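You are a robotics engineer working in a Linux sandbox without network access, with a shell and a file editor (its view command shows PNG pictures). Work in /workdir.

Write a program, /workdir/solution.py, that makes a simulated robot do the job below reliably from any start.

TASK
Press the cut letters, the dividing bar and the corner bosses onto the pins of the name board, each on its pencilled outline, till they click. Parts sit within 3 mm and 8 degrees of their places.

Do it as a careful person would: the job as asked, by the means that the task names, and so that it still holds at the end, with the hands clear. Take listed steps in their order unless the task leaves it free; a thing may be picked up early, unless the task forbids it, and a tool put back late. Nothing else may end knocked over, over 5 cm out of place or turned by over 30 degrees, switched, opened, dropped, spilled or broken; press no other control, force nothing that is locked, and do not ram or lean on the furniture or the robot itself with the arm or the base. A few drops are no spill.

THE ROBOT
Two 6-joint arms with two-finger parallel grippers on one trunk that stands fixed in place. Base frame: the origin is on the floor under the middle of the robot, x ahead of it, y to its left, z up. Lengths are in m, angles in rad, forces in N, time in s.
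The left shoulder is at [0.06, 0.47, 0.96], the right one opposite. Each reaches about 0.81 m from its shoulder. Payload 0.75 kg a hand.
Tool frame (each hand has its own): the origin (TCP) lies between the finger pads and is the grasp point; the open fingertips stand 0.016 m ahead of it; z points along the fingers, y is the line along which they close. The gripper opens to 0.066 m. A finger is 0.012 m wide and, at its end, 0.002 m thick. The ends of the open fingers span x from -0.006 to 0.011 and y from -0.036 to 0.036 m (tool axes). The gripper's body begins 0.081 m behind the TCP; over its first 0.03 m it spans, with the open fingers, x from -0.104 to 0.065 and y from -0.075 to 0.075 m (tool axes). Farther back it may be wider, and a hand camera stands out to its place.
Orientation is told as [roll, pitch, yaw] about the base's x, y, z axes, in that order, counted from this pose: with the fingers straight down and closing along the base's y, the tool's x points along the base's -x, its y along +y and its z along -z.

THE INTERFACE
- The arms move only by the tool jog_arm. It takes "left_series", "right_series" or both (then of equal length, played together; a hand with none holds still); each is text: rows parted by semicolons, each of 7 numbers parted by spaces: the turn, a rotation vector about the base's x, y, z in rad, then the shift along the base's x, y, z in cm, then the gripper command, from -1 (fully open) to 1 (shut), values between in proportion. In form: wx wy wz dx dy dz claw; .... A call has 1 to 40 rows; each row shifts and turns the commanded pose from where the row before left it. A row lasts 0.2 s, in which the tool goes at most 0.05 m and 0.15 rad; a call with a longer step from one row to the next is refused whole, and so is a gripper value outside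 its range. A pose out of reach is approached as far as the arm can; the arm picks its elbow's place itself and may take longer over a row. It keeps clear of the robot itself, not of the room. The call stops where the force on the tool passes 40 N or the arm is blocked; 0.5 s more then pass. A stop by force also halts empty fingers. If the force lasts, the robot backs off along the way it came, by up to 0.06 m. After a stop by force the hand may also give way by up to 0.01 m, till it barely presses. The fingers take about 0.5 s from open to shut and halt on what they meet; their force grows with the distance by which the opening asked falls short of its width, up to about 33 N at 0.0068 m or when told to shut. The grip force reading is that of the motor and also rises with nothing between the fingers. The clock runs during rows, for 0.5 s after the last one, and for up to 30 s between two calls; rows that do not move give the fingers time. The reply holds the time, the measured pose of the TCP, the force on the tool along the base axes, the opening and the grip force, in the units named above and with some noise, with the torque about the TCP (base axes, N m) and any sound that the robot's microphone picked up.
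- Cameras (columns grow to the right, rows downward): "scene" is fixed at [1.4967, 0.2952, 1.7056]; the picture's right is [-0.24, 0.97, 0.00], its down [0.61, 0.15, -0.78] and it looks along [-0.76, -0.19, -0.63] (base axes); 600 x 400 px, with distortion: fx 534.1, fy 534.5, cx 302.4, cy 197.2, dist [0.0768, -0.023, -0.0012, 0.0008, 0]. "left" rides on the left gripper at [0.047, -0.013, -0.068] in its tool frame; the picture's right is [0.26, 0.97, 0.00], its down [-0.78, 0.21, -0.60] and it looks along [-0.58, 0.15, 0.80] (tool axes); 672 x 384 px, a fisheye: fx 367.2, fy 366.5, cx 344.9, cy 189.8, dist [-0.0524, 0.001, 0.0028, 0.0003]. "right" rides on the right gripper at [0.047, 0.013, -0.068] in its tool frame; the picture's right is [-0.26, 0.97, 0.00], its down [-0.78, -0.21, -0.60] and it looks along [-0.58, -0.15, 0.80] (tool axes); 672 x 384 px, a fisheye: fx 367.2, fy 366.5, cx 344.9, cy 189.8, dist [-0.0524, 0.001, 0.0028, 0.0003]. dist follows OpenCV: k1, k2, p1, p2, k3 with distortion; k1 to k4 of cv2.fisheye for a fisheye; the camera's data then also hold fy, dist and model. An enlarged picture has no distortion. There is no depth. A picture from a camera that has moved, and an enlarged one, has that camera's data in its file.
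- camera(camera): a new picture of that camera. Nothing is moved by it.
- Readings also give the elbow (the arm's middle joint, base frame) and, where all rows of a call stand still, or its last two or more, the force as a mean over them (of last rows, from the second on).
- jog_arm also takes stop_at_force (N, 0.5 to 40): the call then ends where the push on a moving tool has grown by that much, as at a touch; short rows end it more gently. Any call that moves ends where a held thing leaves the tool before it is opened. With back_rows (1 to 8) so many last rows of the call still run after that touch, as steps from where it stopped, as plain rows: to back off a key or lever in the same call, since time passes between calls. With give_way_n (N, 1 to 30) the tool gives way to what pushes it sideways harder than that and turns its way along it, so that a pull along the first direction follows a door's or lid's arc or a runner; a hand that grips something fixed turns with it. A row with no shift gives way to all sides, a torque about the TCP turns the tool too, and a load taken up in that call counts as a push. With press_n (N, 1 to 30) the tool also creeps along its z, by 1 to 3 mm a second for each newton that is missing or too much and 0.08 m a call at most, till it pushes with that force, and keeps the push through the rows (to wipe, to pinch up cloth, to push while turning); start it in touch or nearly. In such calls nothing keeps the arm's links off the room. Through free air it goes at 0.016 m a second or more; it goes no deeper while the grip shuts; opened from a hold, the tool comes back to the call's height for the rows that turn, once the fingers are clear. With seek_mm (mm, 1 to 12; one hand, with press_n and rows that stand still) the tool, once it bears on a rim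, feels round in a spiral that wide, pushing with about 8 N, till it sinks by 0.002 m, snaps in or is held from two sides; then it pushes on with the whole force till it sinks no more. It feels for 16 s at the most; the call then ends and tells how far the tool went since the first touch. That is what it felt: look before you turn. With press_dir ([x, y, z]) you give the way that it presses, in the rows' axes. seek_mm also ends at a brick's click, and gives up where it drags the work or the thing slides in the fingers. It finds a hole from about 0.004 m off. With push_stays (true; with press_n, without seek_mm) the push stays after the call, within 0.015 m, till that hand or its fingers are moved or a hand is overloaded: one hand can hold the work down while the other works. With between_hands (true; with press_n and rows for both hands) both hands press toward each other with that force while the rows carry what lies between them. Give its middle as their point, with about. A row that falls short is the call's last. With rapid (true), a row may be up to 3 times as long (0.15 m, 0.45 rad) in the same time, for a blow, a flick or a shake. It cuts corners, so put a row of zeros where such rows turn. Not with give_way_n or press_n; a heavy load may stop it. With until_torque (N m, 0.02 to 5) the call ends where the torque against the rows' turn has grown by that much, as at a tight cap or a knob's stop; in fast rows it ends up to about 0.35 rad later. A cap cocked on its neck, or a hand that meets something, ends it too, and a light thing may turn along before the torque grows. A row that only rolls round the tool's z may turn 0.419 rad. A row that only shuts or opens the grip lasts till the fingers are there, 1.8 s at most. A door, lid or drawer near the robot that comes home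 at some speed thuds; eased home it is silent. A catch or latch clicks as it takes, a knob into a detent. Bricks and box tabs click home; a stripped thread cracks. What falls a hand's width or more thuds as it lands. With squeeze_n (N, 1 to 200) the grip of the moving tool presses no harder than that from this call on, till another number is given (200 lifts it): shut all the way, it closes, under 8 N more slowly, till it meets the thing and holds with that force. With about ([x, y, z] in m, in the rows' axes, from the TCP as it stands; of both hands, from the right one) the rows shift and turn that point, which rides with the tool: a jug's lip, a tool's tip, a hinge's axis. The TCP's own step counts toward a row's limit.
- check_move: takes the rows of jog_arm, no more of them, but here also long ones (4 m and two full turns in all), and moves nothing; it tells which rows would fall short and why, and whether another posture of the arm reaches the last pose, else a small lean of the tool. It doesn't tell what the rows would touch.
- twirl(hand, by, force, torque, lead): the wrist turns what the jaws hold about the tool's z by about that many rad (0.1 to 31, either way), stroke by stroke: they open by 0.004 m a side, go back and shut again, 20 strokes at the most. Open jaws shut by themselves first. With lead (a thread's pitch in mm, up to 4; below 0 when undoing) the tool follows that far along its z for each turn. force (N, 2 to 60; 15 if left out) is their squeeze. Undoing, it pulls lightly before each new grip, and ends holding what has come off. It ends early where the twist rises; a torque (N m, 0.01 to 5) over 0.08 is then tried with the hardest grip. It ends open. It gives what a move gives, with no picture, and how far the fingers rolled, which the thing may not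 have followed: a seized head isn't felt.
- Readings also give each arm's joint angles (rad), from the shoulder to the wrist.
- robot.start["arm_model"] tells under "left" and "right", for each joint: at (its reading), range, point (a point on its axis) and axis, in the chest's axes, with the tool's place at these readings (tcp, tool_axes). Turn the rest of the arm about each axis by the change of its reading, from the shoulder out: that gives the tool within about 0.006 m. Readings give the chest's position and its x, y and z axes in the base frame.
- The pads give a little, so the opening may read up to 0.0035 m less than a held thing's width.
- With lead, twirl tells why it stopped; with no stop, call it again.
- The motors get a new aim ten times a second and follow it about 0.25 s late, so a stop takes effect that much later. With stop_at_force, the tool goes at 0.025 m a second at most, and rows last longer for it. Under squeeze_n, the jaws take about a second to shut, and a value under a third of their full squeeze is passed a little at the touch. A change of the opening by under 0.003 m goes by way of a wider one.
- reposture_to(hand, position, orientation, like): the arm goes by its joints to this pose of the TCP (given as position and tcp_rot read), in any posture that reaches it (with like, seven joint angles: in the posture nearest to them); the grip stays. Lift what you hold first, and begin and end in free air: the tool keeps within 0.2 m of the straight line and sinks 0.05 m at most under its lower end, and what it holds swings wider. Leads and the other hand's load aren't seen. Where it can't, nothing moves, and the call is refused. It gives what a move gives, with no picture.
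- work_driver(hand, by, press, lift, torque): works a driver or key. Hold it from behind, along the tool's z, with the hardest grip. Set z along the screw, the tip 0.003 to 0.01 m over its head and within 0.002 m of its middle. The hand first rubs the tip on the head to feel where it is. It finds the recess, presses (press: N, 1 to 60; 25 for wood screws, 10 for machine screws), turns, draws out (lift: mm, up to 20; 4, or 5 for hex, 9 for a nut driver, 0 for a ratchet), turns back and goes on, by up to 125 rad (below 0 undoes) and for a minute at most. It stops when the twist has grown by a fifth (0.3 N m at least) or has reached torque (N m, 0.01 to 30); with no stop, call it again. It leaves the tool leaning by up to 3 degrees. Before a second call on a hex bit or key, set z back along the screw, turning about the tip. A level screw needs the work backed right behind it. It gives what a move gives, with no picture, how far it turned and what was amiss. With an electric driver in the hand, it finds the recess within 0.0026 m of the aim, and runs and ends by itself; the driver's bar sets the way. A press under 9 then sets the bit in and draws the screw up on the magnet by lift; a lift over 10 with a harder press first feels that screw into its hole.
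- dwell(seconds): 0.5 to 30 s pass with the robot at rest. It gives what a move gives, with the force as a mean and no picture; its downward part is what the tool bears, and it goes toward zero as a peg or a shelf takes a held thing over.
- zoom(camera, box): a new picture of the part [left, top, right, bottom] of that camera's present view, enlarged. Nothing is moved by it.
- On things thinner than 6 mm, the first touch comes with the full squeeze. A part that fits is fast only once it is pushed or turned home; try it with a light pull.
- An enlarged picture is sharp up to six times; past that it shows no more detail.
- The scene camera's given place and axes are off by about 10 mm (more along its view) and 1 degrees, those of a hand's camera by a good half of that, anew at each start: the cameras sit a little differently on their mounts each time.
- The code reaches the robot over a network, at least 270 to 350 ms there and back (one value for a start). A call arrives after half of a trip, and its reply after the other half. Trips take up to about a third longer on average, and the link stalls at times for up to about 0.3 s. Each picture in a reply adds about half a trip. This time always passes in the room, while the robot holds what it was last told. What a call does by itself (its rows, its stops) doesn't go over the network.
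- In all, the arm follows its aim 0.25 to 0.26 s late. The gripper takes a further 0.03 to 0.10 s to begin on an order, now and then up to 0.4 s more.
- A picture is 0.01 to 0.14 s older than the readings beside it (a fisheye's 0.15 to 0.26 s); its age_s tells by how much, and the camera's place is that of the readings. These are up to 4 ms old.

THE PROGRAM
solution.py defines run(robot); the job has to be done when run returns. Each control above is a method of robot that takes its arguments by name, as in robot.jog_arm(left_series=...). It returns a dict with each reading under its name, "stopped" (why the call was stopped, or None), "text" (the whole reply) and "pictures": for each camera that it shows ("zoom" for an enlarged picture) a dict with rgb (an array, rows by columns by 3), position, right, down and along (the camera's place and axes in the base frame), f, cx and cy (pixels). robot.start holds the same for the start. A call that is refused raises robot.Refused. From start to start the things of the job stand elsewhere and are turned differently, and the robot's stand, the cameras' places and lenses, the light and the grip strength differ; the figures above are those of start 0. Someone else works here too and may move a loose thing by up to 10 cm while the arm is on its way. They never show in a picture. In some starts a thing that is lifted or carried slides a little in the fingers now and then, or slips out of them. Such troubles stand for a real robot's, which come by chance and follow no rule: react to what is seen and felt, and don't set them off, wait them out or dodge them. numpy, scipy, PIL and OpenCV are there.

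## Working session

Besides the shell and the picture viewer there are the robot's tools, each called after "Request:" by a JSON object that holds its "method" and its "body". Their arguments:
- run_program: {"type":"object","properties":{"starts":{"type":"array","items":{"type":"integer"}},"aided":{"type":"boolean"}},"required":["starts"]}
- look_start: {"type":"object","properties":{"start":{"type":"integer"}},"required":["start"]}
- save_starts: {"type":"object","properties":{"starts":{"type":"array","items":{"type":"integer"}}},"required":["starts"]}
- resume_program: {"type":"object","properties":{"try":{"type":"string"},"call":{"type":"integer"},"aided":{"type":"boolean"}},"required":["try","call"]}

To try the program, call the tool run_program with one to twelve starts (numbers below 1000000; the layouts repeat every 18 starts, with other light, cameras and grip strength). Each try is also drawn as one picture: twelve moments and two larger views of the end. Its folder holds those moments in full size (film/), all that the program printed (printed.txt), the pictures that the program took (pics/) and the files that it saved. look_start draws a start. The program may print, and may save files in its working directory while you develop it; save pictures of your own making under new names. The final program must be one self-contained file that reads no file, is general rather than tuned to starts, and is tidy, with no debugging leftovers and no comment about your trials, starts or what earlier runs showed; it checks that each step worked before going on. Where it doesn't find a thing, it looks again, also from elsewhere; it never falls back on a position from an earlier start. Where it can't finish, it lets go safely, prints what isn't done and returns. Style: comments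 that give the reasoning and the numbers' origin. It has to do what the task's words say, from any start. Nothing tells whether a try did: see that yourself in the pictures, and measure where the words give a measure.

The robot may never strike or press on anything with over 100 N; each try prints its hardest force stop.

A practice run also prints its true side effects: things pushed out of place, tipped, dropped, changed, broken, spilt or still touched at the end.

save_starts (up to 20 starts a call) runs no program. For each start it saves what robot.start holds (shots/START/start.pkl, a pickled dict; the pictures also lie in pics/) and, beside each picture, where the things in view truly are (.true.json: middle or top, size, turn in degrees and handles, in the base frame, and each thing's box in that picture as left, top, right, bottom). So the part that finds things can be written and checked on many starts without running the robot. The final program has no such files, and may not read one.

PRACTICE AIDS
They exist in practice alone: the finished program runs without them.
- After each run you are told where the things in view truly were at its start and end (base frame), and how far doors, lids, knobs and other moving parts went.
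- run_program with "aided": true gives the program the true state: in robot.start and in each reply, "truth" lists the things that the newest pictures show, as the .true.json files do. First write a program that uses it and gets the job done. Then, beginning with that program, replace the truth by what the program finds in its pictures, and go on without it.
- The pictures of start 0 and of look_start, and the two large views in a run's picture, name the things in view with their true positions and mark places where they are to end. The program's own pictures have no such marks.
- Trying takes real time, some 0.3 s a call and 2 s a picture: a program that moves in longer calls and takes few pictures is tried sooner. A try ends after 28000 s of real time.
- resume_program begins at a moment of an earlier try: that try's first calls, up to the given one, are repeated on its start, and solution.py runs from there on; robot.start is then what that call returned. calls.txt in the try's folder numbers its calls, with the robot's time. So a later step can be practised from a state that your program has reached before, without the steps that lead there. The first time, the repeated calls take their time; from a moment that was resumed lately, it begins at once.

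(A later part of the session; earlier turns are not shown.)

```bash
cd /workdir; cat src/50_survey.py src/60_grips.py; cat dev/x_debug.py; cat dev/ov.sh
```

```text
# ---------------------------------------------------------------------------------------------
# Calibration. The joints read a few degrees wrong and the cameras sit a little off, but these
# errors stay the same for a whole start, so every view of the board refines them.
# ---------------------------------------------------------------------------------------------

# A finger's corners (mm) in the tool frame, y counted outwards from the pad; from its silhouette.
FINGER_TIP = np.array([(x, y, 16) for x in (-3.9, 6.1) for y in (0.1, 1.7)]) * MM
FINGER_TAPER = (np.array([(x, y, -14) for x in (-14.4, 12.0) for y in (3.0, 15.1)]) * MM
                - FINGER_TIP) / (30 * MM)


def finger_corners(opening, side, length):
    corners = np.vstack([FINGER_TIP, FINGER_TIP + FINGER_TAPER * length])
    return (corners + (0, opening / 2, 0)) * (1, side, 1)


def finger_edges(opening, eye):
    edges = np.vstack([silhouette(finger_corners(opening, side, 30 * MM), eye, FINGER)
                       for side in (-1, 1)])
    return edges[edges[:, 2] > -12 * MM]


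class Survey:
    """A Kalman filter over each arm's joint offsets, camera mount and base, and the board's place."""
    JOINTS = {'left': slice(0, 6), 'right': slice(18, 24)}
    MOUNTS = {'left': slice(6, 12), 'right': slice(24, 30)}
    BASES = {'left': slice(12, 18), 'right': slice(30, 36)}
    BOARD = slice(36, 40)       # x, y, z and yaw

    def __init__(self, scene_camera):
        self.scene_camera = scene_camera
        # The hand lies 2 to 6 degrees and some millimetres from where it is read.
        joints = [0.025, 0.01, 0.01, 0.05, 0.04, 0.05]
        mount = [0.6 * DEG] * 3 + [4 * MM] * 3
        base = [0.005, 0.005, 0.001, 6 * MM, 6 * MM, 3 * MM]
        self.state = np.zeros(40)
        self.cov = np.diag(np.array((joints + mount + base) * 2 + [0] * 4) ** 2)

    def board(self, state=None):
        return level(*(self.state if state is None else state)[self.BOARD])

    def table(self, state=None):
        return self.board(state)[2, 3] - BOARD_THICKNESS

    def loosen_board(self, shift, turn, height=0.0):
        """The board lies loose: allow for its having been moved by about this much."""
        self.cov[self.BOARD, self.BOARD] += np.diag([shift, shift, height, turn]) ** 2

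    def move_board(self, pose, shift, turn):
        """The board has been slid to this pose, give or take the shift and turn."""
        self.state[self.BOARD] = *pose[:2, 3], self.board()[2, 3], yaw_of(pose)
        self.loosen_board(shift, turn)

    def mount(self, arm, state=None):
        return arm.mount @ nudge((self.state if state is None else state)[self.MOUNTS[arm.name]])

    def base(self, arm, state=None):
        shoulder = frame(position=SHOULDER[arm.name])
        change = (self.state if state is None else state)[self.BASES[arm.name]]
        return shoulder @ nudge(change) @ inverse(shoulder)

    def tool(self, arm, state=None, joints=None):
        """Where the tool truly is when the joints read like this (or as they do now)."""
        offsets = (self.state if state is None else state)[self.JOINTS[arm.name]]
        return self.base(arm, state) @ forward(arm.name, (arm.joints if joints is None else joints) + offsets)

    def joints_for(self, arm, pose):
        return backward(arm.name, inverse(self.base(arm)) @ pose) - self.state[self.JOINTS[arm.name]]

    def camera(self, arm, state=None):
        return self.tool(arm, state) @ self.mount(arm, state)

    def slope(self, view):
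        pose = view(self.state)
        return pose, np.column_stack([change_between(pose, view(self.state + step)) / 1e-5
                                      for step in np.eye(len(self.state)) * 1e-5])

    def expect(self, view, noise):
        """Pose and covariance of view(state), a thing's pose in a camera with this noise."""
        pose, slope = self.slope(view)
        into_thing = adjoint(inverse(pose))
        return pose, slope @ self.cov @ slope.T + into_thing @ noise @ into_thing.T

    def learn(self, view, prior, result):
        """Take in a fit that was made with the prior from expect, or with a wider one."""
        _, slope = self.slope(view)
        gain = self.cov @ slope.T @ np.linalg.inv(prior)
        state = self.state
        for _ in range(3):
            state = self.state + gain @ (change_between(view(state), result.pose)
                                         + slope @ (state - self.state))
        self.state, self.cov = state, self.cov - gain @ (prior - result.cov) @ gain.T


# ---------------------------------------------------------------------------------------------
# Where a part can be pinched.
# ---------------------------------------------------------------------------------------------

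PINCH = np.array([1.1, 0, 13.5]) * MM       # the middle of the fingertips, in the tool frame


def find_pinches(shape):
    """Rows of x, y, heading, width and flaw; the fingers close across the heading.

    A pinch is good where the two fingertips meet the walls squarely and opposite each other, so
    that closing doesn't turn the part, and near the middle, so that pressing doesn't tip it.
    """
    if shape is BAR:    # anywhere between its holes, though the far one gets harder to aim
        return np.array([(x * MM, 0, 0, 12 * MM, (x / 35) ** 2) for x in (-50, -25, 0, 25, 50)])
    points, tangents = shape.outline[:, :2], shape.outline[:, 3:5]
    middle, rows = shape.holes[:, :2].mean(0), []
    for heading in np.arange(0, 360 / len(shape.turns), 5) * DEG:
        axes = about(2, heading)[:2, :2]
        along, across = (points @ axes).T
        best = None
        for offset in middle @ axes[:, 0] + np.arange(-16, 17) * MM:
            strip = np.flatnonzero(np.abs(along - offset) < 4 * MM)
            swept = (along > offset - 14 * MM) & (along < offset + 7 * MM)
            if len(strip) < 4:
                continue
            ends = strip[[across[strip].argmin(), across[strip].argmax()]]
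            width = np.diff(across[ends])[0]
            skew = np.abs(tangents[ends] @ axes[:, 1]).max()
            # The finger above the tip stands back by 0.1 mm a mm; more of the part must not stick out.
            beyond = (np.abs(across - across[ends].mean()) - width / 2
                      - 0.1 * np.maximum(offset - along - 4 * MM, 0))[swept].max()
            flats = [along[strip][np.abs(across[strip] - across[end]) < 0.1 * MM] for end in ends]
            apart = max(flats[0].min() - flats[1].max(), flats[1].min() - flats[0].max(), 0)
            off_middle = abs(offset - middle @ axes[:, 0])
            flaw = (skew / 0.25) ** 2 + (apart / width / 0.12) ** 2 + (off_middle / (12 * MM)) ** 2 \
                + (max(beyond, 0) / (0.5 * MM)) ** 2
            if 10 * MM < width < 54 * MM and flaw < 3 and (best is None or flaw < best[-1]):
                best = (*(axes @ (offset, across[ends].mean())), heading, width, flaw)
        if best:
            rows.append(best)
    return np.array(rows)


def grip_pose(pinch, lean):
    """The tool's pose in the part's frame. At 7.5 mm the fingertips stay 2 to 4 mm off the ground."""
    rotation = leaning(pinch[2], lean)
    return frame(rotation, np.r_[pinch[:2], 7.5 * MM] - rotation @ PINCH)


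def between_pads(held, grip):
    """The nearest pose, in the tool frame, that shut fingers allow: they centre and square the part."""
    pinch = frame(position=PINCH)
    free = change_between(pinch, held @ grip @ pinch) * (0, 1, 0, 1, 0, 1)
    return pinch @ nudge(free) @ inverse(grip @ pinch)


class Grips:
    """All the ways to hold a shape. The hand leans to reach farther; at 44 degrees its bracket
    would come down to the height of the fingers."""
    LEANS = np.array([10, 17, 24, 30, 35, 39]) * DEG

    def __init__(self, shape):
        rows = list(itertools.product(find_pinches(shape), self.LEANS))
        self.poses = np.array([grip_pose(*row) for row in rows])
        self.widths = np.array([pinch[3] for pinch, _ in rows])
        self.flaws = np.array([pinch[4] + abs(lean - 28 * DEG) / (30 * DEG) for pinch, lean in rows])


GRIPS = {shape: Grips(shape) for shape in SHAPES.values()}

# Points all over a finger's lower end, as rows of x, y, z and the share of the way from its pad to
# its back; and points along the underside of the hand's body.
FINGER_POINTS = np.array([(*np.array([(1 - u) * (1 - v), (1 - u) * v, u * (1 - v), u * v])
                           @ (FINGER_TIP + FINGER_TAPER * length * MM), v)
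                          for length in (0, 5, 10, 16, 24) for u in np.linspace(0, 1, 4) for v in (0, 0.5, 1)])
BODY_POINTS = np.array([(x, y * half, z) for y in np.linspace(-1, 1, 7) for x, half, z in (
    (-104, 40, -102), (-70, 57, -92), (-35, 75, -81), (15, 75, -81), (65, 75, -81))]) * MM


def finger_sweep(openings, further):
    """For each opening, points (tool frame) in the space that the fingers sweep in opening further."""
    one = FINGER_POINTS[:, :3] + (openings[:, None] + further * FINGER_POINTS[:, 3])[..., None] * (0, 0.5, 0)
    return np.concatenate([one, one * (1, -1, 1)], -2)




# ======== dev tracing (not part of the final program) ========
import pickle, time, functools, traceback
np.set_printoptions(suppress=True, linewidth=220, precision=2)
LOG = []; TF = open('trace.txt', 'w'); DEPTH = [0]; T0 = time.time(); SIM = [0]
def c6(c): return np.r_[c[:3] / DEG, c[3:] / MM]
def tr(*a):
    print('%5.0f' % SIM[0], ' ' * DEPTH[0], *a, file=TF, flush=True)
def hook(owner, name, after=None, before=None, quiet=False):
    f = getattr(owner, name) if not isinstance(owner, dict) else owner[name]
    @functools.wraps(f)
    def g(*a, **k):
        if not quiet: tr(name, before(*a, **k) if before else ''); DEPTH[0] += 1
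        try:
            r = f(*a, **k)
        except Trouble as e:
            if not quiet: tr('!!', name, e)
            raise
        finally:
            if not quiet: DEPTH[0] -= 1
        if after: after(r, *a, **k)
        return r
    if isinstance(owner, dict): owner[name] = g
    else: setattr(owner, name, g)
def _read(r, a, reply):
    SIM[0] = reply.get('time', SIM[0])
    if reply.get('heard') or reply.get('stopped'): tr('  HEARD', reply.get('heard'), 'STOP', reply.get('stopped'))
hook(Arm, 'read', _read, quiet=True)
def _look(p, h, *a, **k):
    LOG.append(dict(tag='%d' % SIM[0], arm=h.arm.name, jpg=cv2.imencode('.jpg', np.uint8(p.rgb), [1, 97, cv2.IMWRITE_JPEG_SAMPLING_FACTOR, 0x111111])[1], f=p.f, centre=p.centre, told=p.told,
                    joints=h.arm.joints, opening=h.arm.opening, state=h.survey.state.copy(), mount=h.survey.mount(h.arm), camera=h.survey.camera(h.arm), held=h.held, fits=[],
                    seated=[(q.shape.name, q.pose) for q in h.bench.seated.values()]))
    p.log = LOG[-1]; tr('  pic', len(LOG) - 1)
hook(Hand, 'look', _look, quiet=True)
_enlarge0, LAST = enlarge, {}
def enlarge(robot, camera, *a):
    r = _enlarge0(robot, camera, *a); LAST[camera] = r; return r
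_see_bar0 = Hand.see_bar
def _see_bar(h, pose, cov):
    r = _see_bar0(h, pose, cov); p = Picture(LAST['scene']['pictures']['zoom']); b = inverse(h.survey.scene_camera) @ h.survey.board()
    LOG.append(dict(tag='bar%d' % SIM[0], jpg=cv2.imencode('.jpg', np.uint8(p.rgb), [1, 97, cv2.IMWRITE_JPEG_SAMPLING_FACTOR, 0x111111])[1], f=p.f, centre=p.centre, told=p.told, camera=h.survey.scene_camera, board=h.survey.board(), pose=pose, cov=cov, truth=LAST['scene'].get('truth'),
                    seated=[(q.shape.name, q.pose) for q in h.bench.seated.values()], fits=[(np.float32(f[0](f[1].pose)[::2]), f[1].pose) for f in (RECENT[-6], max(RECENT[-5:], key=lambda f: f[1].found))]))
    tr('  pic', len(LOG) - 1, 'shares %.2f' % RECENT[-6][1].share, [int(f[1].found) for f in RECENT[-5:]], RECENT[-1][1].share.round(2))
    return r
Hand.see_bar = _see_bar
RECENT = []
def truth_bar(h):
    return ''
_fit0, _search0, INSEARCH = fit, search, [0]
def _note(what, p, model, guess, r):
    if hasattr(p, 'log') and not INSEARCH[0]:
        e = model(r.pose); p.log['fits'].append((np.float32(e[::2]), r.pose))
        tr('   %s %s %.2f %d' % (what, sorted(set(np.int32(e[:, 6]).tolist())), r.share, r.found), c6(change_between(guess, r.pose)))
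def fit(p, model, guess, *a, **k):
    r = _fit0(p, model, guess, *a, **k); RECENT[:] = RECENT[-6:] + [(model, r)]; _note('fit', p, model, guess, r); return r
def search(p, model, guess, *a, **k):
    INSEARCH[0] += 1
    r = _search0(p, model, guess, *a, **k); INSEARCH[0] -= 1; _note('search', p, model, guess, r); return r
def _creep(r, h, goal, drop):
    tr('  c', c6(change_between(goal, h.tool() @ h.held)), 'drop %.1f' % (drop / MM), 'lag', np.round((h.arm.joints - h.arm.aim) * 1e3, 1), 'F', h.arm.force)
hook(Hand, 'creep', _creep, quiet=True)
hook(Hand, 'measure', lambda g, h, home: tr('  REL', c6(change_between(g, h.tool() @ h.held)), 'q', h.arm.joints), quiet=True)
hook(Hand, 'settle_at', lambda r, h, pose, n: tr('  settled', n, r * 1e3, 'sag', np.round(h.arm.sag * 1e3), 'F', h.arm.force), quiet=True)
hook(Hand, 'inspect', lambda r, h, *a: tr('  FINAL beside %.2f' % (r[0] / MM), r[1] / MM))
hook(Hand, 'see_bar', lambda r, h, p, c: tr('  bar', c6(change_between(np.eye(4), p)), '->', c6(change_between(np.eye(4), r)), truth_bar(h)), quiet=True)
hook(Hand, 'approach')
hook(Hand, 'take', lambda r, h, leg: tr('  opening %.1f of %.1f' % (h.arm.opening / MM, leg.width / MM), 'held-grip', c6(change_between(inverse(leg.grip), h.held))))
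hook(Hand, 'thread_on', lambda r, h, home: tr('  threaded', r))
hook(Hand, 'calibrate', lambda r, h: tr('  state', h.survey.state[h.survey.JOINTS[h.arm.name].start:][:18] * 1e3, h.survey.state[36:]))
for n in ('carry_to', 'lay_down', 'release', 'line_up', 'push_on', 'put_back'): hook(Hand, n)
_press0 = Hand.press
def _press(h, *args):
    play = h.arm.play; z0 = level(*args[0]); rel = inverse(h.tool()) @ z0
    def p(*a, **k):
        play(*a, **k); tr('  p', c6(change_between(z0, h.tool() @ rel)), 'F', h.arm.force, 'op %.1f' % (h.arm.opening / MM))
    h.arm.play = p
    try: return _press0(h, *args)
    finally: del h.arm.play
Hand.press = _press
hook(Job, 'carry_out', before=lambda j, l: '===== %s %s cost %.1f place %s from %s to %s lean %.0f real %.0f' % (l.arm.name, l.part.shape.name, l.cost, l.place, l.start[:3, 3] * 1e3, l.goal[:3, 3] * 1e3, 180 - tilt_of(l.grip) / DEG, time.time() - T0))
def _stock(r, j, p, seen):
    tr('  stock', [(q.shape.name, *np.round(q.pose[:3, 3] * 1e3).astype(int).tolist(), int(yaw_of(q.pose) / DEG)) for q in j.bench.loose], 'missing', [s.name for s in j.missing()], 'board', j.survey.state[36:] * 1e3)
    LOG.append(dict(tag='scene%d' % SIM[0], jpg=cv2.imencode('.jpg', np.uint8(np.clip(p.rgb, 0, 255)), [1, 95])[1], f=p.f, centre=p.centre, told=p.told, camera=j.survey.scene_camera, board=j.survey.board(),
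                    seated=[(q.shape.name, q.pose) for q in j.bench.seated.values()],
                    fits=[(np.float32(q.shape.model(inverse(j.survey.scene_camera) @ q.pose)[::3]), inverse(j.survey.scene_camera) @ q.pose) for q in j.bench.loose]))
    tr('  pic', len(LOG) - 1)
hook(Job, 'take_stock', _stock)
hook(Job, 'draw_nearer', lambda r, j, h: tr('  slid', j.slid * 1e3), quiet=True)
for n in ('look_around', 'scene'): hook(Job, n)
_run0 = run
def run(robot):
    try: _run0(robot)
    finally:
        pickle.dump(LOG, open('D.pkl', 'wb')); print('sim %.0f real %.0f' % (SIM[0], time.time() - T0))
#!/bin/bash
# usage: ov.sh RUN START : one line per leg
awk '/=====/{if(l)print l; l=$1" "$4" "$5" c"$7" p"$9} /HEARD/{l=l" ["$3($5=="None"?"":" "$5" "$6" "$7" "$8" "$9)"]"} /threaded/{l=l" "$3} /FINAL/{l=l" F"$4} /push_on/{l=l" PUSH"} /!! carry_out/{$1=$2=$3="";l=l" !!"$0} /slid/{if($0!~/\[0\. 0\. 0\.\]/ && $0!=s){l=l" slid";s=$0}} /look_around/{l=l" LOOK"} END{print l}' /workdir/runs/$(printf %03d $1)_start$2/trace.txt | cut -c1-190
```

```bash
cd /workdir; sed -n 1,40p runs/019_start40/trace.txt | cut -c1-230; echo ...; grep -n "thud" -B12 -A25 runs/019_start40/trace.txt | cut -c1-250 | sed -n 1,60p
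```

```text
   13  scene 
   13  calibrate 
   28     pic 0
   28      fit [5] 1.00 163 [ 0.4  -0.01  0.07  0.67 -1.13  1.01]
   28      fit [0, 1] 0.08 101 [-1.46 -7.78  0.4  -1.25 -4.89  9.85]
   28      search [0, 1] 0.96 1248 [  0.06  -0.26   1.65 -21.18  25.43 -10.82]
   28      fit [0, 1] 0.96 1248 [  0.06  -0.26   1.65 -21.18  25.43 -10.82]
   44     pic 1
   44      fit [5] 0.99 154 [ 0.02 -0.05  0.04 -0.06 -0.01  0.09]
   44      fit [0, 1] 0.96 1407 [-1.46 -0.16 -0.69  2.23 -3.53 -1.41]
   57     pic 2
   57      fit [5] 0.97 163 [ 0.02 -0.01 -0.02  0.05  0.07 -0.05]
   57      fit [0, 1] 0.95 1331 [-0.04  0.08  0.03  2.04  1.44  1.02]
   57    state [-15.6    0.18  -9.32  12.99  -1.35 -53.86  -4.66   7.72   2.71   0.25   0.86  -0.28  -3.19   0.35   0.02  -3.15  -2.23   0.45] [ 0.58  0.1   0.76 -1.63]
   64  calibrate 
   76     pic 3
   76      fit [5] 0.26 44 [ 0.31  0.5  -0.88  2.8   0.96 -9.99]
   76      search [5] 0.98 154 [ 0.03  0.33 -0.7  12.56 -1.24 -2.39]
   76      search [5] 0.98 154 [ 0.03  0.33 -0.7  12.56 -1.24 -2.39]
   76      search [5] 0.98 154 [ 0.03  0.33 -0.7  12.56 -1.24 -2.39]
   76      fit [0, 1] 0.33 268 [  0.35  -2.84   0.59   1.55  -3.37 -12.05]
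   76      search [0, 1] 0.97 861 [ -0.82  -2.61   0.53  13.42  -3.01 -12.28]
   76      fit [0, 1] 0.97 861 [ -0.82  -2.61   0.53  13.42  -3.01 -12.28]
   94     pic 4
   94      fit [5] 0.97 146 [-0.    0.   -0.05  0.09  0.03 -0.13]
   94      fit [0, 1] 0.96 841 [0.57 0.68 0.04 0.27 3.41 3.14]
  107     pic 5
  107      fit [5] 0.83 127 [-0.02  0.01 -0.02  0.18  0.02 -0.19]
  107      fit [0, 1] 0.98 258 [-0.    0.44 -0.07 -2.7  -0.28  1.64]
  107    state [  6.53  -8.88   8.79  -4.82 -29.86  46.06  -5.45  -4.2   11.83   4.61   7.47   9.22   1.35  -4.49   0.01  -0.32   0.55  -0.31] [ 0.58  0.1   0.76 -1.64]
  107  scene 
  114  take_stock 
  114    stock [('boss', 472, 355, 743, 0), ('boss', 491, 393, 743, 0), ('la', 700, 335, 743, 96), ('o', 537, 316, 742, 71), ('boss', 617, -317, 743, 0), ('na', 615, 460, 743, -153), ('ya', 613, 348, 742, -77), ('bar', 475, -350, 
  114    pic 6
  114  carry_out ===== right ni cost 7.8 place None from [ 690.92 -330.03  743.75] to [ 42.1  -82.51   0.  ] lean 39 real 170
  114   approach 
  151      pic 7
  151       search [2, 6] 0.81 268 [-0.84 -0.7  -0.17  4.1  -1.9   0.29]
  151   take 
  157      settled 3 [-0.76 -0.84  1.16] sag [-1. 35. -4. 12.  7. -9.] F [13.2  4.  -5.5]
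...
32-  114  take_stock 
33-  114    stock [('boss', 472, 355, 743, 0), ('boss', 491, 393, 743, 0), ('la', 700, 335, 743, 96), ('o', 537, 316, 742, 71), ('boss', 617, -317, 743, 0), ('na', 615, 460, 743, -153), ('ya', 613, 348, 742, -77), ('bar', 475, -350, 742, 82), ('o', 6
34-  114    pic 6
35-  114  carry_out ===== right ni cost 7.8 place None from [ 690.92 -330.03  743.75] to [ 42.1  -82.51   0.  ] lean 39 real 170
36-  114   approach 
37-  151      pic 7
38-  151       search [2, 6] 0.81 268 [-0.84 -0.7  -0.17  4.1  -1.9   0.29]
39-  151   take 
40-  157      settled 3 [-0.76 -0.84  1.16] sag [-1. 35. -4. 12.  7. -9.] F [13.2  4.  -5.5]
41-  160      settled 2 [-0.51  0.06  0.04] sag [-2. 31.  0.  8.  6. -4.] F [-11.2  -3.4   3.8]
42-  162     opening 51.4 of 52.2 held-grip [ 0.59 -0.   -0.    0.    2.04 -0.93]
43-  162   carry_to 
44:  174      HEARD thud STOP stopped in row 40 (right hand): the held thing left the tool; the commanded pose is now the measured one
45-  175    !! carry_to the right arm stopped: stopped in row 40 (right hand): the held thing left the tool; the commanded pose is now the measured one
46-  175   !! carry_out the right arm stopped: stopped in row 40 (right hand): the held thing left the tool; the commanded pose is now the measured one
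47-  175  put_back 
48-  175   release 
49-  178  scene 
50-  185  take_stock 
51-  185    stock [('boss', 472, 355, 743, 0), ('boss', 491, 393, 743, 0), ('la', 700, 335, 743, 96), ('o', 537, 316, 742, 71), ('bar', 475, -349, 742, 82), ('boss', 617, -317, 743, 0), ('na', 614, 460, 743, -153), ('ya', 613, 348, 742, -77), ('o', 6
52-  185    pic 8
53-  185  carry_out ===== right aa cost 9.0 place None from [ 607.03 -246.6   743.01] to [ 40.49 -82.68   0.  ] lean 30 real 284
54-  185   approach 
55-  216      pic 9
56-  216       search [2, 6] 0.61 205 [ 0.92  0.19 -0.22 -0.81  2.99  1.72]
57-  216   take 
58-  221      settled 3 [-1.16  0.61  0.85] sag [ 1. 24. 14. -7. -2. -0.] F [-3.1 -0.9 -3.6]
59-  224      settled 2 [-2.13 -0.43 -0.75] sag [ 1. 23.  7. -4. -3.  2.] F [2.5 0.5 3.1]
60-  227      settled 2 [0.04 1.16 1.41] sag [ 1. 25. 11. -4. -2.  2.] F [-3.5  0.4 -2.9]
61-  229     opening 33.9 of 34.7 held-grip [-0.03  0.19  0.   -1.58 -0.28  0.74]
62-  229   carry_to 
63-  238      settled 1 [-1.77 -1.52 -3.58] sag [-1. 31.  0. -1.  1. -2.] F [2.6 3.1 2.9]
64-  238     pic 10
65-  238      fit [2, 6] 0.78 220 [-0.38  0.17 -0.19 -1.08 -0.28  0.14]
66-  238      fit [0, 1] 0.93 233 [ 0.03 -0.25  0.11  2.07 -0.03 -0.57]
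67-  238     REL [-0.44  0.64 -0.35 -4.14 -0.8  28.1 ] q [0.82 1.05 0.83 0.25 0.82 2.62]
68-  238   lay_down 
69-  243      settled 3 [-0.65  0.68  1.34] sag [ 0. 31.  7. -1. -3. -0.] F [ 7.6  8.1 -4.9]
```

```bash
cd /workdir; dev/ov.sh 19 42 | cut -c1-220; grep -n "STOP stopped" runs/019_start42/trace.txt | head -8 | cut -c1-250
```

```text
117 right ni c7.3 pNone [None stopped in row 3 (right] !!   the right arm stopped: stopped in row 3 (right hand): the force on the tool passed its limit at 46 N (the readings are from after 
173 right ni c7.4 pNone [None stopped in row 4 (right] !!   the right arm stopped: stopped in row 4 (right hand): the force on the tool passed its limit at 43 N (the readings are from after 
230 right ni c7.5 pNone [None stopped in row 3 (right] !!   the right arm stopped: stopped in row 3 (right hand): the force on the tool passed its limit at 41 N (the readings are from after 
285 right ni c7.7 pNone [None stopped in row 3 (right] !!   the right arm stopped: stopped in row 3 (right hand): the force on the tool passed its limit at 42 N (the readings are from after 
338 right ni c7.9 pNone [None stopped in row 3 (right] !!   the right arm stopped: stopped in row 3 (right hand): the force on the tool passed its limit at 47 N (the readings are from after 
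390 right ni c8.0 pNone [None stopped in row 3 (right] !!   the right arm stopped: stopped in row 3 (right hand): the force on the tool passed its limit at 50 N (the readings are from after 
448 left la c0.2 p5 True [snap] slid F0.33
559 left o c0.2 p2 True [snap] slid F0.24
626 right o c0.2 p7 [None stopped in row 3 (right] !!   the right arm stopped: stopped in row 3 (right hand): the force on the tool passed its limit at 40 N (the readings are from after the 
663 right o c0.4 p7 [None stopped in row 3 (right] !!   the right arm stopped: stopped in row 3 (right hand): the force on the tool passed its limit at 40 N (the readings are from after the 
716 right o c0.7 p7 [None stopped in row 3 (right] !!   the right arm stopped: stopped in row 3 (right hand): the force on the tool passed its limit at 40 N (the readings are from after the 
770 right o c0.3 p7 [None stopped in row 3 (right] !!   the right arm stopped: stopped in row 3 (right hand): the force on the tool passed its limit at 40 N (the readings are from after the 
829 left ya c0.7 p6 True [snap] slid F0.16
922 left aa c1.8 p0 True [snap] slid F0.49
995 left na c3.7 p1 True [snap] slid F0.21
1073 right da c7.7 pNone !!   the fingers did not get down beside the da
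1120 right da c7.9 pNone !!   the fingers did not get down beside the da [None stopped in row 1 (right]
1180 right da c8.2 pNone [None stopped in row 3 (right] !!   the right arm stopped: stopped in row 3 (right hand): the force on the tool passed its limit at 40 N (the readings are from after
1238 right da c8.6 pNone [None stopped in row 3 (right] !!   the right arm stopped: stopped in row 3 (right hand): the force on the tool passed its limit at 40 N (the readings are from after
1306 right da c8.9 pNone !!   the fingers did not get down beside the da
1370 right da c9.2 pNone [None stopped in row 3 (right] !!   the right arm stopped: stopped in row 3 (right hand): the force on the tool passed its limit at 40 N (the readings are from after
1555 right bar c5.5 pNone [None stopped in row 3 (right] !!   the right arm stopped: stopped in row 3 (right hand): the force on the tool passed its limit at 40 N (the readings are from afte
1586 right bar c5.9 pNone [None stopped in row 3 (right] !!   the right arm stopped: stopped in row 3 (right hand): the force on the tool passed its limit at 40 N (the readings are from afte
1639 right bar c6.1 pNone [None stopped in row 3 (right] !!   the right arm stopped: stopped in row 3 (right hand): the force on the tool passed its limit at 41 N (the readings are from afte
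1691 right bar c6.6 pNone [None stopped in row 3 (right] !!   the right arm stopped: stopped in row 3 (right hand): the force on the tool passed its limit at 40 N (the readings are from afte
1746 right bar c6.7 pNone [None stopped in row 3 (right] !!   the right arm stopped: stopped in row 3 (right hand): the force on the tool passed its limit at 42 N (the readings are from afte
1796 right bar c7.4 pNone [None stopped in row 3 (right] !!   the right arm stopped: stopped in row 3 (right hand): the force on the tool passed its limit at 40 N (the readings are from afte
1845 left boss c0.1 p11 True [snap] F0.30
1938 right boss c0.2 p12 [None stopped in row 3 (right] !!   the right arm stopped: stopped in row 3 (right hand): the force on the tool passed its limit at 40 N (the readings are from after
1977 left boss c0.2 p9 True [snap] F0.38
2075 right boss c0.5 p12 [None stopped in row 3 (right] !!   the right arm stopped: stopped in row 3 (right hand): the force on the tool passed its limit at 43 N (the readings are from after
2114 right boss c1.2 p12 [None stopped in row 3 (right] !!   the right arm stopped: stopped in row 3 (right hand): the force on the tool passed its limit at 40 N (the readings are from after
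2164 right boss c1.5 p12 [None stopped in row 3 (right] !!   the right arm stopped: stopped in row 3 (right hand): the force on the tool passed its limit at 44 N (the readings are from after
2215 right boss c2.2 p12 [None stopped in row 3 (right] !!   the right arm stopped: stopped in row 3 (right hand): the force on the tool passed its limit at 41 N (the readings are from after
2267 right boss c2.5 p12 [None stopped in row 3 (right] !!   the right arm stopped: stopped in row 3 (right hand): the force on the tool passed its limit at 51 N (the readings are from after
2318 right boss c3.2 p12 [None stopped in row 3 (right] !!   the right arm stopped: stopped in row 3 (right hand): the force on the tool passed its limit at 43 N (the readings are from after
48:  162      HEARD None STOP stopped in row 3 (right hand): the force on the tool passed its limit at 46 N (the readings are from after the stop); the commanded pose is now the measured one
63:  218      HEARD None STOP stopped in row 4 (right hand): the force on the tool passed its limit at 43 N (the readings are from after the stop); the commanded pose is now the measured one
78:  274      HEARD None STOP stopped in row 3 (right hand): the force on the tool passed its limit at 41 N (the readings are from after the stop); the commanded pose is now the measured one
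93:  329      HEARD None STOP stopped in row 3 (right hand): the force on the tool passed its limit at 42 N (the readings are from after the stop); the commanded pose is now the measured one
108:  380      HEARD None STOP stopped in row 3 (right hand): the force on the tool passed its limit at 47 N (the readings are from after the stop); the commanded pose is now the measured one
123:  436      HEARD None STOP stopped in row 3 (right hand): the force on the tool passed its limit at 50 N (the readings are from after the stop); the commanded pose is now the measured one
268:  651      HEARD None STOP stopped in row 3 (right hand): the force on the tool passed its limit at 40 N (the readings are from after the stop); the commanded pose is now the measured one
283:  705      HEARD None STOP stopped in row 3 (right hand): the force on the tool passed its limit at 40 N (the readings are from after the stop); the commanded pose is now the measured one
```

```bash
cd /workdir; sed -n 1,66p runs/019_start42/trace.txt | cut -c1-250; sed -n 258,272p runs/019_start42/trace.txt | cut -c1-250; cat runs/019_start42/printed.txt | head -5 | cut -c1-300; sed -n 20,40p runs/019_start42/calls.txt | cut -c1-420
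```

```text
   13  scene 
   13  calibrate 
   25     pic 0
   25      fit [5] 0.99 163 [ 0.48 -0.45 -0.13 -0.53  0.72 -1.37]
   25      fit [0, 1] 0.06 93 [-1.04 -0.24  0.78 -2.76  2.74 -7.2 ]
   25      search [0, 1] 0.93 1156 [ -0.45  -1.2    0.85  25.57 -25.04   5.93]
   25      fit [0, 1] 0.93 1156 [ -0.45  -1.2    0.85  25.57 -25.04   5.93]
   40     pic 1
   40      fit [5] 0.97 153 [ 0.04 -0.05  0.04 -0.25  0.05  0.39]
   40      fit [0, 1] 0.09 127 [-0.3   0.43  0.71 -3.44 -2.11 -2.99]
   40      search [0, 1] 0.96 1156 [ 1.61  0.13  1.31 -4.15  9.44  1.99]
   40      fit [0, 1] 0.96 1156 [ 1.61  0.13  1.31 -4.15  9.44  1.99]
   53     pic 2
   53      fit [5] 0.98 166 [ 0.04  0.02 -0.03 -0.14  0.08  0.31]
   53      fit [0, 1] 0.96 1345 [ 0.    0.07 -0.19  3.26 -1.    0.79]
   53    state [-12.69 -10.47   7.64 -32.53  25.61  28.89   2.1    8.03   7.24  -1.26  -1.19   0.18   0.09  -3.61   0.02   1.75   1.2   -0.56] [ 0.52  0.11  0.76 -1.48]
   62  calibrate 
   74     pic 3
   74      fit [5] 0.72 120 [-0.29  0.25 -3.17  2.15  2.9  -5.02]
   74      fit [0, 1] 0.18 228 [  6.17   0.51  -4.05   1.78  -0.88 -10.29]
   74      search [0, 1] 0.93 1419 [ -0.09   2.61  -4.26  13.75  -1.34 -18.44]
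   74      fit [0, 1] 0.93 1419 [ -0.09   2.61  -4.26  13.75  -1.34 -18.44]
   92     pic 4
   92      fit [5] 0.57 90 [-0.11 -0.09 -0.36  0.04  1.36  0.56]
   92      search [5] 0.57 90 [-0.11 -0.09 -0.36  0.04  1.36  0.56]
   92      search [5] 0.57 90 [-0.11 -0.09 -0.36  0.04  1.36  0.56]
   92      search [5] 0.57 90 [-0.11 -0.09 -0.36  0.04  1.36  0.56]
   92      fit [0, 1] 0.25 286 [-1.79  0.23  2.38 -0.13 -8.04  0.6 ]
   92      search [0, 1] 0.94 953 [ -1.4    0.69   2.26 -11.31  -8.5    1.58]
   92      fit [0, 1] 0.94 953 [ -1.4    0.69   2.26 -11.31  -8.5    1.59]
  108     pic 5
  108      fit [5] 0.53 89 [ 0.3  -0.2   0.55 -0.76 -1.5   0.7 ]
  108      search [5] 0.53 89 [ 0.3  -0.2   0.55 -0.76 -1.49  0.71]
  108      search [5] 0.53 89 [ 0.3  -0.2   0.55 -0.76 -1.49  0.71]
  108      search [5] 0.53 89 [ 0.3  -0.2   0.55 -0.76 -1.49  0.71]
  108      fit [0, 1] 0.86 608 [ 0.66  0.15 -0.55  1.46 -0.86  1.84]
  108    state [ -0.88 -22.14  22.3   -4.18  11.32 -67.19  -5.49 -20.18  40.02  -1.21  -0.74   4.41   8.47   3.44   0.     0.69   3.03   5.52] [ 0.51  0.1   0.75 -1.5 ]
  108  scene 
  117  take_stock 
  117    stock [('boss', 602, 371, 737, 0), ('boss', 533, -114, 737, 0), ('boss', 686, 376, 737, 0), ('bar', 511, -285, 736, 0), ('o', 530, 513, 736, 118), ('la', 414, 397, 737, 174), ('na', 687, 276, 737, -172), ('ya', 503, 332, 737, 87), ('da', 649
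  117    pic 6
  117  carry_out ===== right ni cost 7.3 place None from [ 419.56 -389.47  736.95] to [ 30.93 -76.23   0.  ] lean 30 real 218
  117   approach 
  153      pic 7
  153       search [2, 6] 0.79 248 [ 0.6  -0.61  0.06 -2.94  6.14 -0.95]
  153   take 
  159      settled 3 [ 1.87 -1.11  1.6 ] sag [ 1. 24. -1. -3. -1. -0.] F [0.5 0.3 1.5]
  162      HEARD None STOP stopped in row 3 (right hand): the force on the tool passed its limit at 46 N (the readings are from after the stop); the commanded pose is now the measured one
  163    !! take the right arm stopped: stopped in row 3 (right hand): the force on the tool passed its limit at 46 N (the readings are from after the stop); the commanded pose is now the measured one
  163   !! carry_out the right arm stopped: stopped in row 3 (right hand): the force on the tool passed its limit at 46 N (the readings are from after the stop); the commanded pose is now the measured one
  163  put_back 
  163   release 
  167  scene 
  173  take_stock 
  173    stock [('boss', 602, 371, 737, 0), ('boss', 533, -114, 737, 0), ('boss', 685, 376, 737, 0), ('bar', 511, -285, 736, 0), ('o', 530, 513, 736, 118), ('la', 414, 397, 737, 174), ('na', 687, 276, 737, -172), ('ya', 502, 332, 737, 87), ('da', 649
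  173    pic 8
  173  carry_out ===== right ni cost 7.4 place None from [ 419.25 -389.68  736.72] to [ 47.26 -34.47   0.  ] lean 35 real 284
  173   approach 
  210      pic 9
  210       search [2, 6] 0.82 258 [-0.03 -0.12 -0.08 -3.86 -2.24 -1.35]
  210   take 
  216      settled 3 [0.6  0.19 1.86] sag [ 1. 22. -1.  8.  0. -6.] F [1.7 1.4 1.4]
  218      HEARD None STOP stopped in row 4 (right hand): the force on the tool passed its limit at 43 N (the readings are from after the stop); the commanded pose is now the measured one
  219    !! take the right arm stopped: stopped in row 4 (right hand): the force on the tool passed its limit at 43 N (the readings are from after the stop); the commanded pose is now the measured one
  219   !! carry_out the right arm stopped: stopped in row 4 (right hand): the force on the tool passed its limit at 43 N (the readings are from after the stop); the commanded pose is now the measured one
  219  put_back 
  626       fit [2, 6] 0.86 153 [ 1.18  0.8  -0.64 -1.76 -0.84 -0.35]
  626       fit [0, 1, 2, 6] 0.91 1202 [ 0.01  0.06  0.04 -1.68 -0.95  0.6 ]
  626     FINAL beside 0.24 [-0.76 -1.1 ]
  626  carry_out ===== right o cost 0.2 place 7 from [ 635.6  -348.21  735.26] to [109.3 -57.4   0. ] lean 30 real 769
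  634   approach 
  641      pic 29
  641       search [2, 6] 0.84 150 [-0.58 -0.08  1.48 -2.26  2.4   0.2 ]
  641   take 
  647      settled 3 [-1.37 -0.43 -3.31] sag [ -2.  26.   8.   3. -10.   3.] F [-5.5 -1.9 -2.5]
  650      settled 2 [ -1.04  -0.49 -11.74] sag [ 2. -3.  6.  3. 23. -3.] F [-17.8  -1.7  24.9]
  651      HEARD None STOP stopped in row 3 (right hand): the force on the tool passed its limit at 40 N (the readings are from after the stop); the commanded pose is now the measured one
  652    !! take the right arm stopped: stopped in row 3 (right hand): the force on the tool passed its limit at 40 N (the readings are from after the stop); the commanded pose is now the measured one
  652   !! carry_out the right arm stopped: stopped in row 3 (right hand): the force on the tool passed its limit at 40 N (the readings are from after the stop); the commanded pose is now the measured one
  652  put_back 
  652   release 
Trying again: the right arm stopped: stopped in row 3 (right hand): the force on the tool passed its limit at 46 N (the readings are from after the stop); the commanded pose is now the measured one.
Trying again: the right arm stopped: stopped in row 4 (right hand): the force on the tool passed its limit at 43 N (the readings are from after the stop); the commanded pose is now the measured one.
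Trying again: the right arm stopped: stopped in row 3 (right hand): the force on the tool passed its limit at 41 N (the readings are from after the stop); the commanded pose is now the measured one.
Trying again: the right arm stopped: stopped in row 3 (right hand): the force on the tool passed its limit at 42 N (the readings are from after the stop); the commanded pose is now the measured one.
Trying again: the right arm stopped: stopped in row 3 (right hand): the force on the tool passed its limit at 47 N (the readings are from after the stop); the commanded pose is now the measured one.
20 85.8 s jog_arm
21 92.2 s jog_arm
22 92.5 s zoom
23 104.2 s jog_arm
24 107.9 s jog_arm
25 108.2 s zoom
26 116.7 s jog_arm
27 117.0 s camera
28 117.7 s zoom
29 118.1 s zoom
30 118.6 s zoom
31 119.0 s zoom
32 119.4 s zoom
33 120.0 s zoom
34 120.4 s zoom
35 120.9 s zoom
36 121.3 s zoom
37 121.8 s zoom
38 122.3 s zoom
39 122.7 s zoom
40 123.2 s zoom
```

```bash
cd /workdir/dev; cat show.py; python3 show.py 19 2 42:3-5,7
```

```text
import sys,pickle,glob
from sol import *;from vz import *
def load(run,start):return pickle.load(open(glob.glob('../runs/%03d_start%s'%(int(run),start))[0]+'/D.pkl','rb'))
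def picture(l):
    T=l['told'];return Picture(dict(rgb=cv2.imdecode(l['jpg'],1),f=l['f'],cx=l['centre'][0],cy=l['centre'][1],right=T[:3,0],down=T[:3,1],along=T[:3,2],position=T[:3,3]))
if __name__=='__main__':
    ims=[];lab=[];n=int(sys.argv[2])
    for spec in sys.argv[3:]:
        st,sel=spec.split(':');L=load(sys.argv[1],st)
        for i in eval('np.r_[%s]'%sel.replace('-',':')):
            if i>=len(L):break
            l=L[i];E=[moved(e,T) for e,T in l['fits']]
            ims.append(overlay(picture(l),np.vstack(E) if E else np.zeros((0,7)),np.eye(4)));lab.append('%s:%d t%s'%(st,i,l['tag']))
    grid(ims,'../v/a.png',n,1900//n if n>2 else 900*(3-n),labels=lab)
```

View /workdir/dev/v/a.png

```text
The path /workdir/dev/v/a.png does not exist. Please provide a valid path.
```

```bash
cd /workdir; cat src/30_vision.py; sed -n 1,106p src/10_frames.py
```

```text
# ---------------------------------------------------------------------------------------------
# Seeing: the edges that a model should show are looked for in a picture, and its pose is fitted.
# ---------------------------------------------------------------------------------------------

class Picture:
    """An enlarged picture, which is a plain pinhole view."""

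    def __init__(self, data):
        self.rgb = np.float32(data['rgb'])
        self.f, self.centre = data['f'], np.array([data['cx'], data['cy']])
        self.told = camera_pose(data)
        self.blind = np.zeros(self.rgb.shape[:2], np.uint8)

    def project(self, points):
        """Pixels of points given in the camera's frame."""
        return points[..., :2] / np.maximum(points[..., 2:], 1e-3) * self.f + self.centre

    def colours(self, pixels):
        """Colours at an (n, m, 2) array of pixels; NaN outside the picture."""
        return cv2.remap(self.rgb, np.float32(np.clip(pixels, -9, 9999)), None, cv2.INTER_LINEAR,
                         borderMode=cv2.BORDER_CONSTANT, borderValue=(np.nan,) * 3)

    def holds(self, pixels, border=3):
        size = np.array(self.rgb.shape[1::-1])
        column, row = np.moveaxis(np.int32(np.clip(pixels, 0, size - 1)), -1, 0)
        return ((pixels >= border) & (pixels < size - border)).all(-1) & (self.blind[row, column] == 0)

    def cover(self, corners):
        """Leave out what lies behind the convex body with these corners (camera's frame)."""
        hull = cv2.convexHull(np.int32(np.clip(self.project(corners), -5000, 5000)))
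        cv2.fillConvexPoly(self.blind, hull, 1)


def enlarge(robot, camera, middle, half):
    """The zoom tool's reply for a window of the undistorted view, in units of the focal length."""
    lens = robot.start['pictures'][camera]
    height, width = lens['rgb'].shape[:2]
    corners = np.array(middle) + np.outer((-1, 1), (half, half * (1 if camera != 'scene' else 2 / 3)))
    radius, k = np.linalg.norm(corners, axis=1, keepdims=True) + 1e-9, lens['dist']
    bent = np.arctan(radius) if lens['model'] == 'fisheye' else radius
    pixels = (corners / radius * bent * (1 + k[0] * bent ** 2 + k[1] * bent ** 4) * lens['f']
              + (lens['cx'], lens['cy']))
    box = np.clip(pixels, [(0, 0), (20, 20)], [(width - 20, height - 20), (width, height)])
    return robot.zoom(camera=camera, box=[int(round(value)) for value in box.ravel()])


def camera_pose(data):
    u, _, v = np.linalg.svd(np.column_stack([data['right'], data['down'], data['along']]))
    return frame(u @ v, data['position'])


# Colour measures that don't depend on brightness. Typical values of redness: letter 0.5, letter
# in glare 0 to 0.3, table 0.04, board -0.05. Of brassiness: boss 0.6, table 0.2, board 0.06.
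def redness(c):
    return (c[..., 0] - 2 * c[..., 1] + c[..., 2]) / (c.sum(-1) + 30)


def blueness(c):
    return (c[..., 2] - c[..., 0]) / (c.sum(-1) + 30)


def brassiness(c):
    return (c[..., 1] - c[..., 2]) / (c[..., 1] + c[..., 2] + 20)


def paleness(c):
    return c.min(-1) / (c.max(-1) + 15)


def plausibility(kind, inner, outer):
    """How well the colours on the two sides of an edge suit its kind (0 to 1)."""
    bright_in, bright_out = inner.mean(-1), outer.mean(-1)
    if kind == PENCIL:
        return (ramp(np.minimum(paleness(inner), paleness(outer)), 0.5, 0.65)
                * ramp(np.minimum(bright_in, bright_out), 65, 90))
    if kind == BOARD_RIM:
        return (ramp(paleness(inner), 0.5, 0.65) * ramp(bright_in - bright_out, 5, 25)
                * ramp(paleness(inner) - paleness(outer), 0.02, 0.12))
    if kind == BRASS:
        return ramp(brassiness(inner) - brassiness(outer), 0.03, 0.15)
    if kind == FINGER:
        return ramp(bright_out - bright_in, 8, 30) * ramp(-inner.max(-1), -150, -110)
    glare = ramp(inner.min(-1), 130, 180) * ramp(inner[..., 2] - outer[..., 2], 10, 40)
    if kind == RED:
        return np.maximum(ramp(redness(inner) - redness(outer), 0.02, 0.1), 0.6 * glare)
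    if kind == BLUE:
        return np.maximum(ramp(blueness(inner) - blueness(outer), 0.03, 0.12), 0.6 * glare)
    # CREASE: a top face meets its own wall or a hole, both darker and of the part's colour.
    return (ramp(bright_in - bright_out, 2, 10)
            * ramp(np.maximum(redness(outer), blueness(outer)), 0.08, 0.2))


def edge_candidates(picture, pixels, normals, kinds, step):
    """The four likeliest edges along each normal: their offsets (pixels) and weights."""
    ticks = np.arange(-30, 31)
    colours = picture.colours(pixels[:, None] + (normals * step[:, None])[:, None] * ticks[:, None])
    inside = ndimage.minimum_filter1d(np.isfinite(colours[..., 0]), 11, axis=1)
    colours = np.nan_to_num(colours)
    light = ndimage.gaussian_filter1d(colours.mean(-1), 4, axis=1) + 25
    slope = ndimage.gaussian_filter1d(colours, 1.8, axis=1, order=1) * 4.5
    grey = slope.mean(-1, keepdims=True)
    # Shadows change brightness only, so a change of hue counts for more.
    strength = np.sqrt(0.5 * grey[..., 0] ** 2 + ((slope - grey) ** 2).sum(-1)) / light
    line, brass = kinds == PENCIL, kinds == BRASS
    strength[line] = ndimage.gaussian_filter1d(colours[line].mean(-1), 2, axis=1,
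                                               order=2) * 40 / light[line]
    strength[brass] = ndimage.gaussian_filter1d(-brassiness(colours[brass]), 1.8, axis=1,
                                                order=1) * 7
    before, after = np.roll(strength, 1, 1), np.roll(strength, -1, 1)
    weight = ((strength > before) & (strength >= after) & inside) * ramp(strength, 0.05, 0.25)
    weight[:, :5] = weight[:, -5:] = 0
    for kind in np.unique(kinds):
        rows, gap = kinds == kind, 5 if kind == PENCIL else 4
        weight[rows] *= plausibility(kind, np.roll(colours[rows], gap, 1),
                                     np.roll(colours[rows], -gap, 1))
    offset = ticks + (after - before) / (2 * np.maximum(2 * strength - before - after, 1e-6))
    best = np.argsort(-weight, axis=1)[:, :4]
    return (np.take_along_axis(offset, best, 1) * step[:, None],
            np.take_along_axis(weight, best, 1))


class Fit:
    """A model's pose in a camera's frame, its covariance, and the edges (mm) that bear it out."""

    def __init__(self, pose, cov, found, expected):
        self.pose, self.cov, self.found = pose, cov, found
        self.share = found / max(expected, 1)


def fit(picture, model, guess, prior, windows=(2, 1, 0.5, 0.25), start=None, stride=1):
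    """Fit the pose of a model, near a guess whose covariance is `prior`.

    model(pose) gives the edges in view as rows of point, tangent and kind. Each edge point is
    drawn to the picture's edges within a window (mm) that narrows from pass to pass, so clutter
    first averages out and is then left out.
    """
    pose = guess if start is None else start
    stiffness = np.linalg.inv(prior)
    information, found, expected = stiffness, 0.0, 0
    for window in windows:
        edges = model(pose)[::stride]
        if window > 0.6:
            edges = edges[edges[:, 6] != CREASE]
        seen = carry(pose, edges[:, :3])
        keep = picture.holds(picture.project(seen)) & (seen[:, 2] > 0.02)
        edges, seen = edges[keep], seen[keep]
        if len(edges) < 6:
            return Fit(pose, prior, 0.0, 0)
        pixels, scale = picture.project(seen), picture.f / seen[:, 2]
        along = unit(picture.project(carry(pose, edges[:, :3] + 1e-4 * edges[:, 3:6])) - pixels)
        normals = np.c_[-along[:, 1], along[:, 0]]
        push = np.c_[normals, -(normals * seen[:, :2]).sum(1) / seen[:, 2]] * scale[:, None]
        push = push @ pose[:3, :3]
        jacobian = np.c_[np.cross(edges[:, :3], push), push]
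        sigma = np.maximum(window * MM * scale, 0.7)
        step = np.maximum(np.maximum(sigma / 9, 0.5), 0.11 * MM * scale * (edges[:, 6] == PENCIL))
        offsets, weights = edge_candidates(picture, pixels, normals, edges[:, 6], step)
        away, change = change_between(guess, pose), np.zeros(6)
        for _ in range(5):
            near = weights * np.exp(
                -0.5 * ((offsets - (jacobian @ change)[:, None]) / sigma[:, None]) ** 2)
            mass = near.sum(1) + 1e-9
            # Neighbouring points err alike, so each counts as if it were a whole window off.
            trust = mass / (mass + 0.2) / sigma ** 2 * stride
            information = jacobian.T @ (jacobian * trust[:, None]) + stiffness
            change = np.linalg.solve(information, jacobian.T @ (
                trust * (near * offsets).sum(1) / mass) - stiffness @ away)
        pose = pose @ nudge(change)
        found, expected = np.minimum(mass, 1).sum() * stride, len(edges) * stride
    return Fit(pose, np.linalg.inv(information), found, expected)


def search(picture, model, guess, prior, radius, pitch, turns=(0.0,), windows=(1.5, 1, 0.5, 0.25), start=None):
    """Like fit, but tried from a grid of shifts (and turns) in the model's own plane."""
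    ticks = np.arange(-round(radius / pitch), round(radius / pitch) + 1) * pitch
    middle = guess if start is None else start
    starts = [middle @ level(x, y, 0, turn) for x in ticks for y in ticks for turn in turns
              if np.hypot(x, y) <= radius + pitch / 2]
    edges = model(guess)
    stride = max(1, len(edges) // 150)
    rough = [fit(picture, lambda _: edges, guess, prior, (pitch / MM / 2, 1.2), pose, stride)
             for pose in starts]
    rough.sort(key=lambda result: -result.found)
    fine = [fit(picture, model, guess, prior, windows, result.pose) for result in rough[:4]]
    return max(fine, key=lambda result: result.found)


import contextlib
import itertools

import cv2
import numpy as np
from scipy import ndimage
from scipy.spatial.transform import Rotation

MM = 1e-3
DEG = np.pi / 180
UP = np.array([0.0, 0.0, 1.0])


# ---------------------------------------------------------------------------------------------
# Frames. A pose is a 4 x 4 matrix; a small change of one is [turn (3), shift (3)] in its own axes.
# ---------------------------------------------------------------------------------------------

def frame(rotation=np.eye(3), position=(0, 0, 0)):
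    rotation, position = np.asarray(rotation), np.asarray(position)
    pose = np.zeros(np.broadcast_shapes(rotation.shape[:-2], position.shape[:-1]) + (4, 4))
    pose[..., :3, :3], pose[..., :3, 3], pose[..., 3, 3] = rotation, position, 1
    return pose


def about(axis, angle):
    """Rotation about axis 0, 1 or 2; the angle may be an array."""
    i, j = (axis + 1) % 3, (axis + 2) % 3
    rotation = np.zeros(np.shape(angle) + (3, 3))
    rotation[..., axis, axis] = 1
    rotation[..., i, i] = rotation[..., j, j] = np.cos(angle)
    rotation[..., j, i], rotation[..., i, j] = np.sin(angle), -np.sin(angle)
    return rotation


def level(x, y, z=0.0, yaw=0.0):
    return frame(about(2, yaw), (x, y, z))


def shifted(pose, shift):
    """The pose moved along the axes of the frame that it is given in."""
    return frame(pose[..., :3, :3], pose[..., :3, 3] + shift)


def inverse(pose):
    back = np.swapaxes(pose[..., :3, :3], -1, -2)
    return frame(back, -(back @ pose[..., :3, 3:])[..., 0])


def carry(pose, points):
    return np.asarray(points) @ pose[:3, :3].T + pose[:3, 3]


def carry_all(poses, points):
    """The same points under each of many poses."""
    return points @ np.swapaxes(poses[..., :3, :3], -1, -2) + poses[..., None, :3, 3]


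def turn_of(rotation):
    return Rotation.from_matrix(rotation).as_rotvec()


def turned(vector):
    return Rotation.from_rotvec(vector).as_matrix()


def yaw_of(pose):
    return np.arctan2(pose[..., 1, 0], pose[..., 0, 0])


def tilt_of(pose):
    return np.arccos(np.clip(pose[2, 2], -1, 1))


def nudge(change):
    return frame(turned(change[:3]), change[3:])


def change_between(a, b):
    step = inverse(a) @ b
    return np.r_[turn_of(step[:3, :3]), step[:3, 3]]


def adjoint(pose):
    """Carries a small change of the child frame over into the parent's axes."""
    rotation = pose[:3, :3]
    return np.block([[rotation, np.zeros((3, 3))],
                     [np.cross(pose[:3, 3], rotation.T).T, rotation]])


def spread(turn, shift):
    """Covariance of a pose from its standard deviations (one number or three of each)."""
    return np.diag(np.r_[np.broadcast_to(turn, 3), np.broadcast_to(shift, 3)] ** 2.0)


def unit(vectors):
    return vectors / (np.linalg.norm(vectors, axis=-1, keepdims=True) + 1e-12)


def ramp(value, low, high):
    return np.clip((value - low) / (high - low), 0, 1)


def wrap(angle):
    return (angle + np.pi) % (2 * np.pi) - np.pi
```

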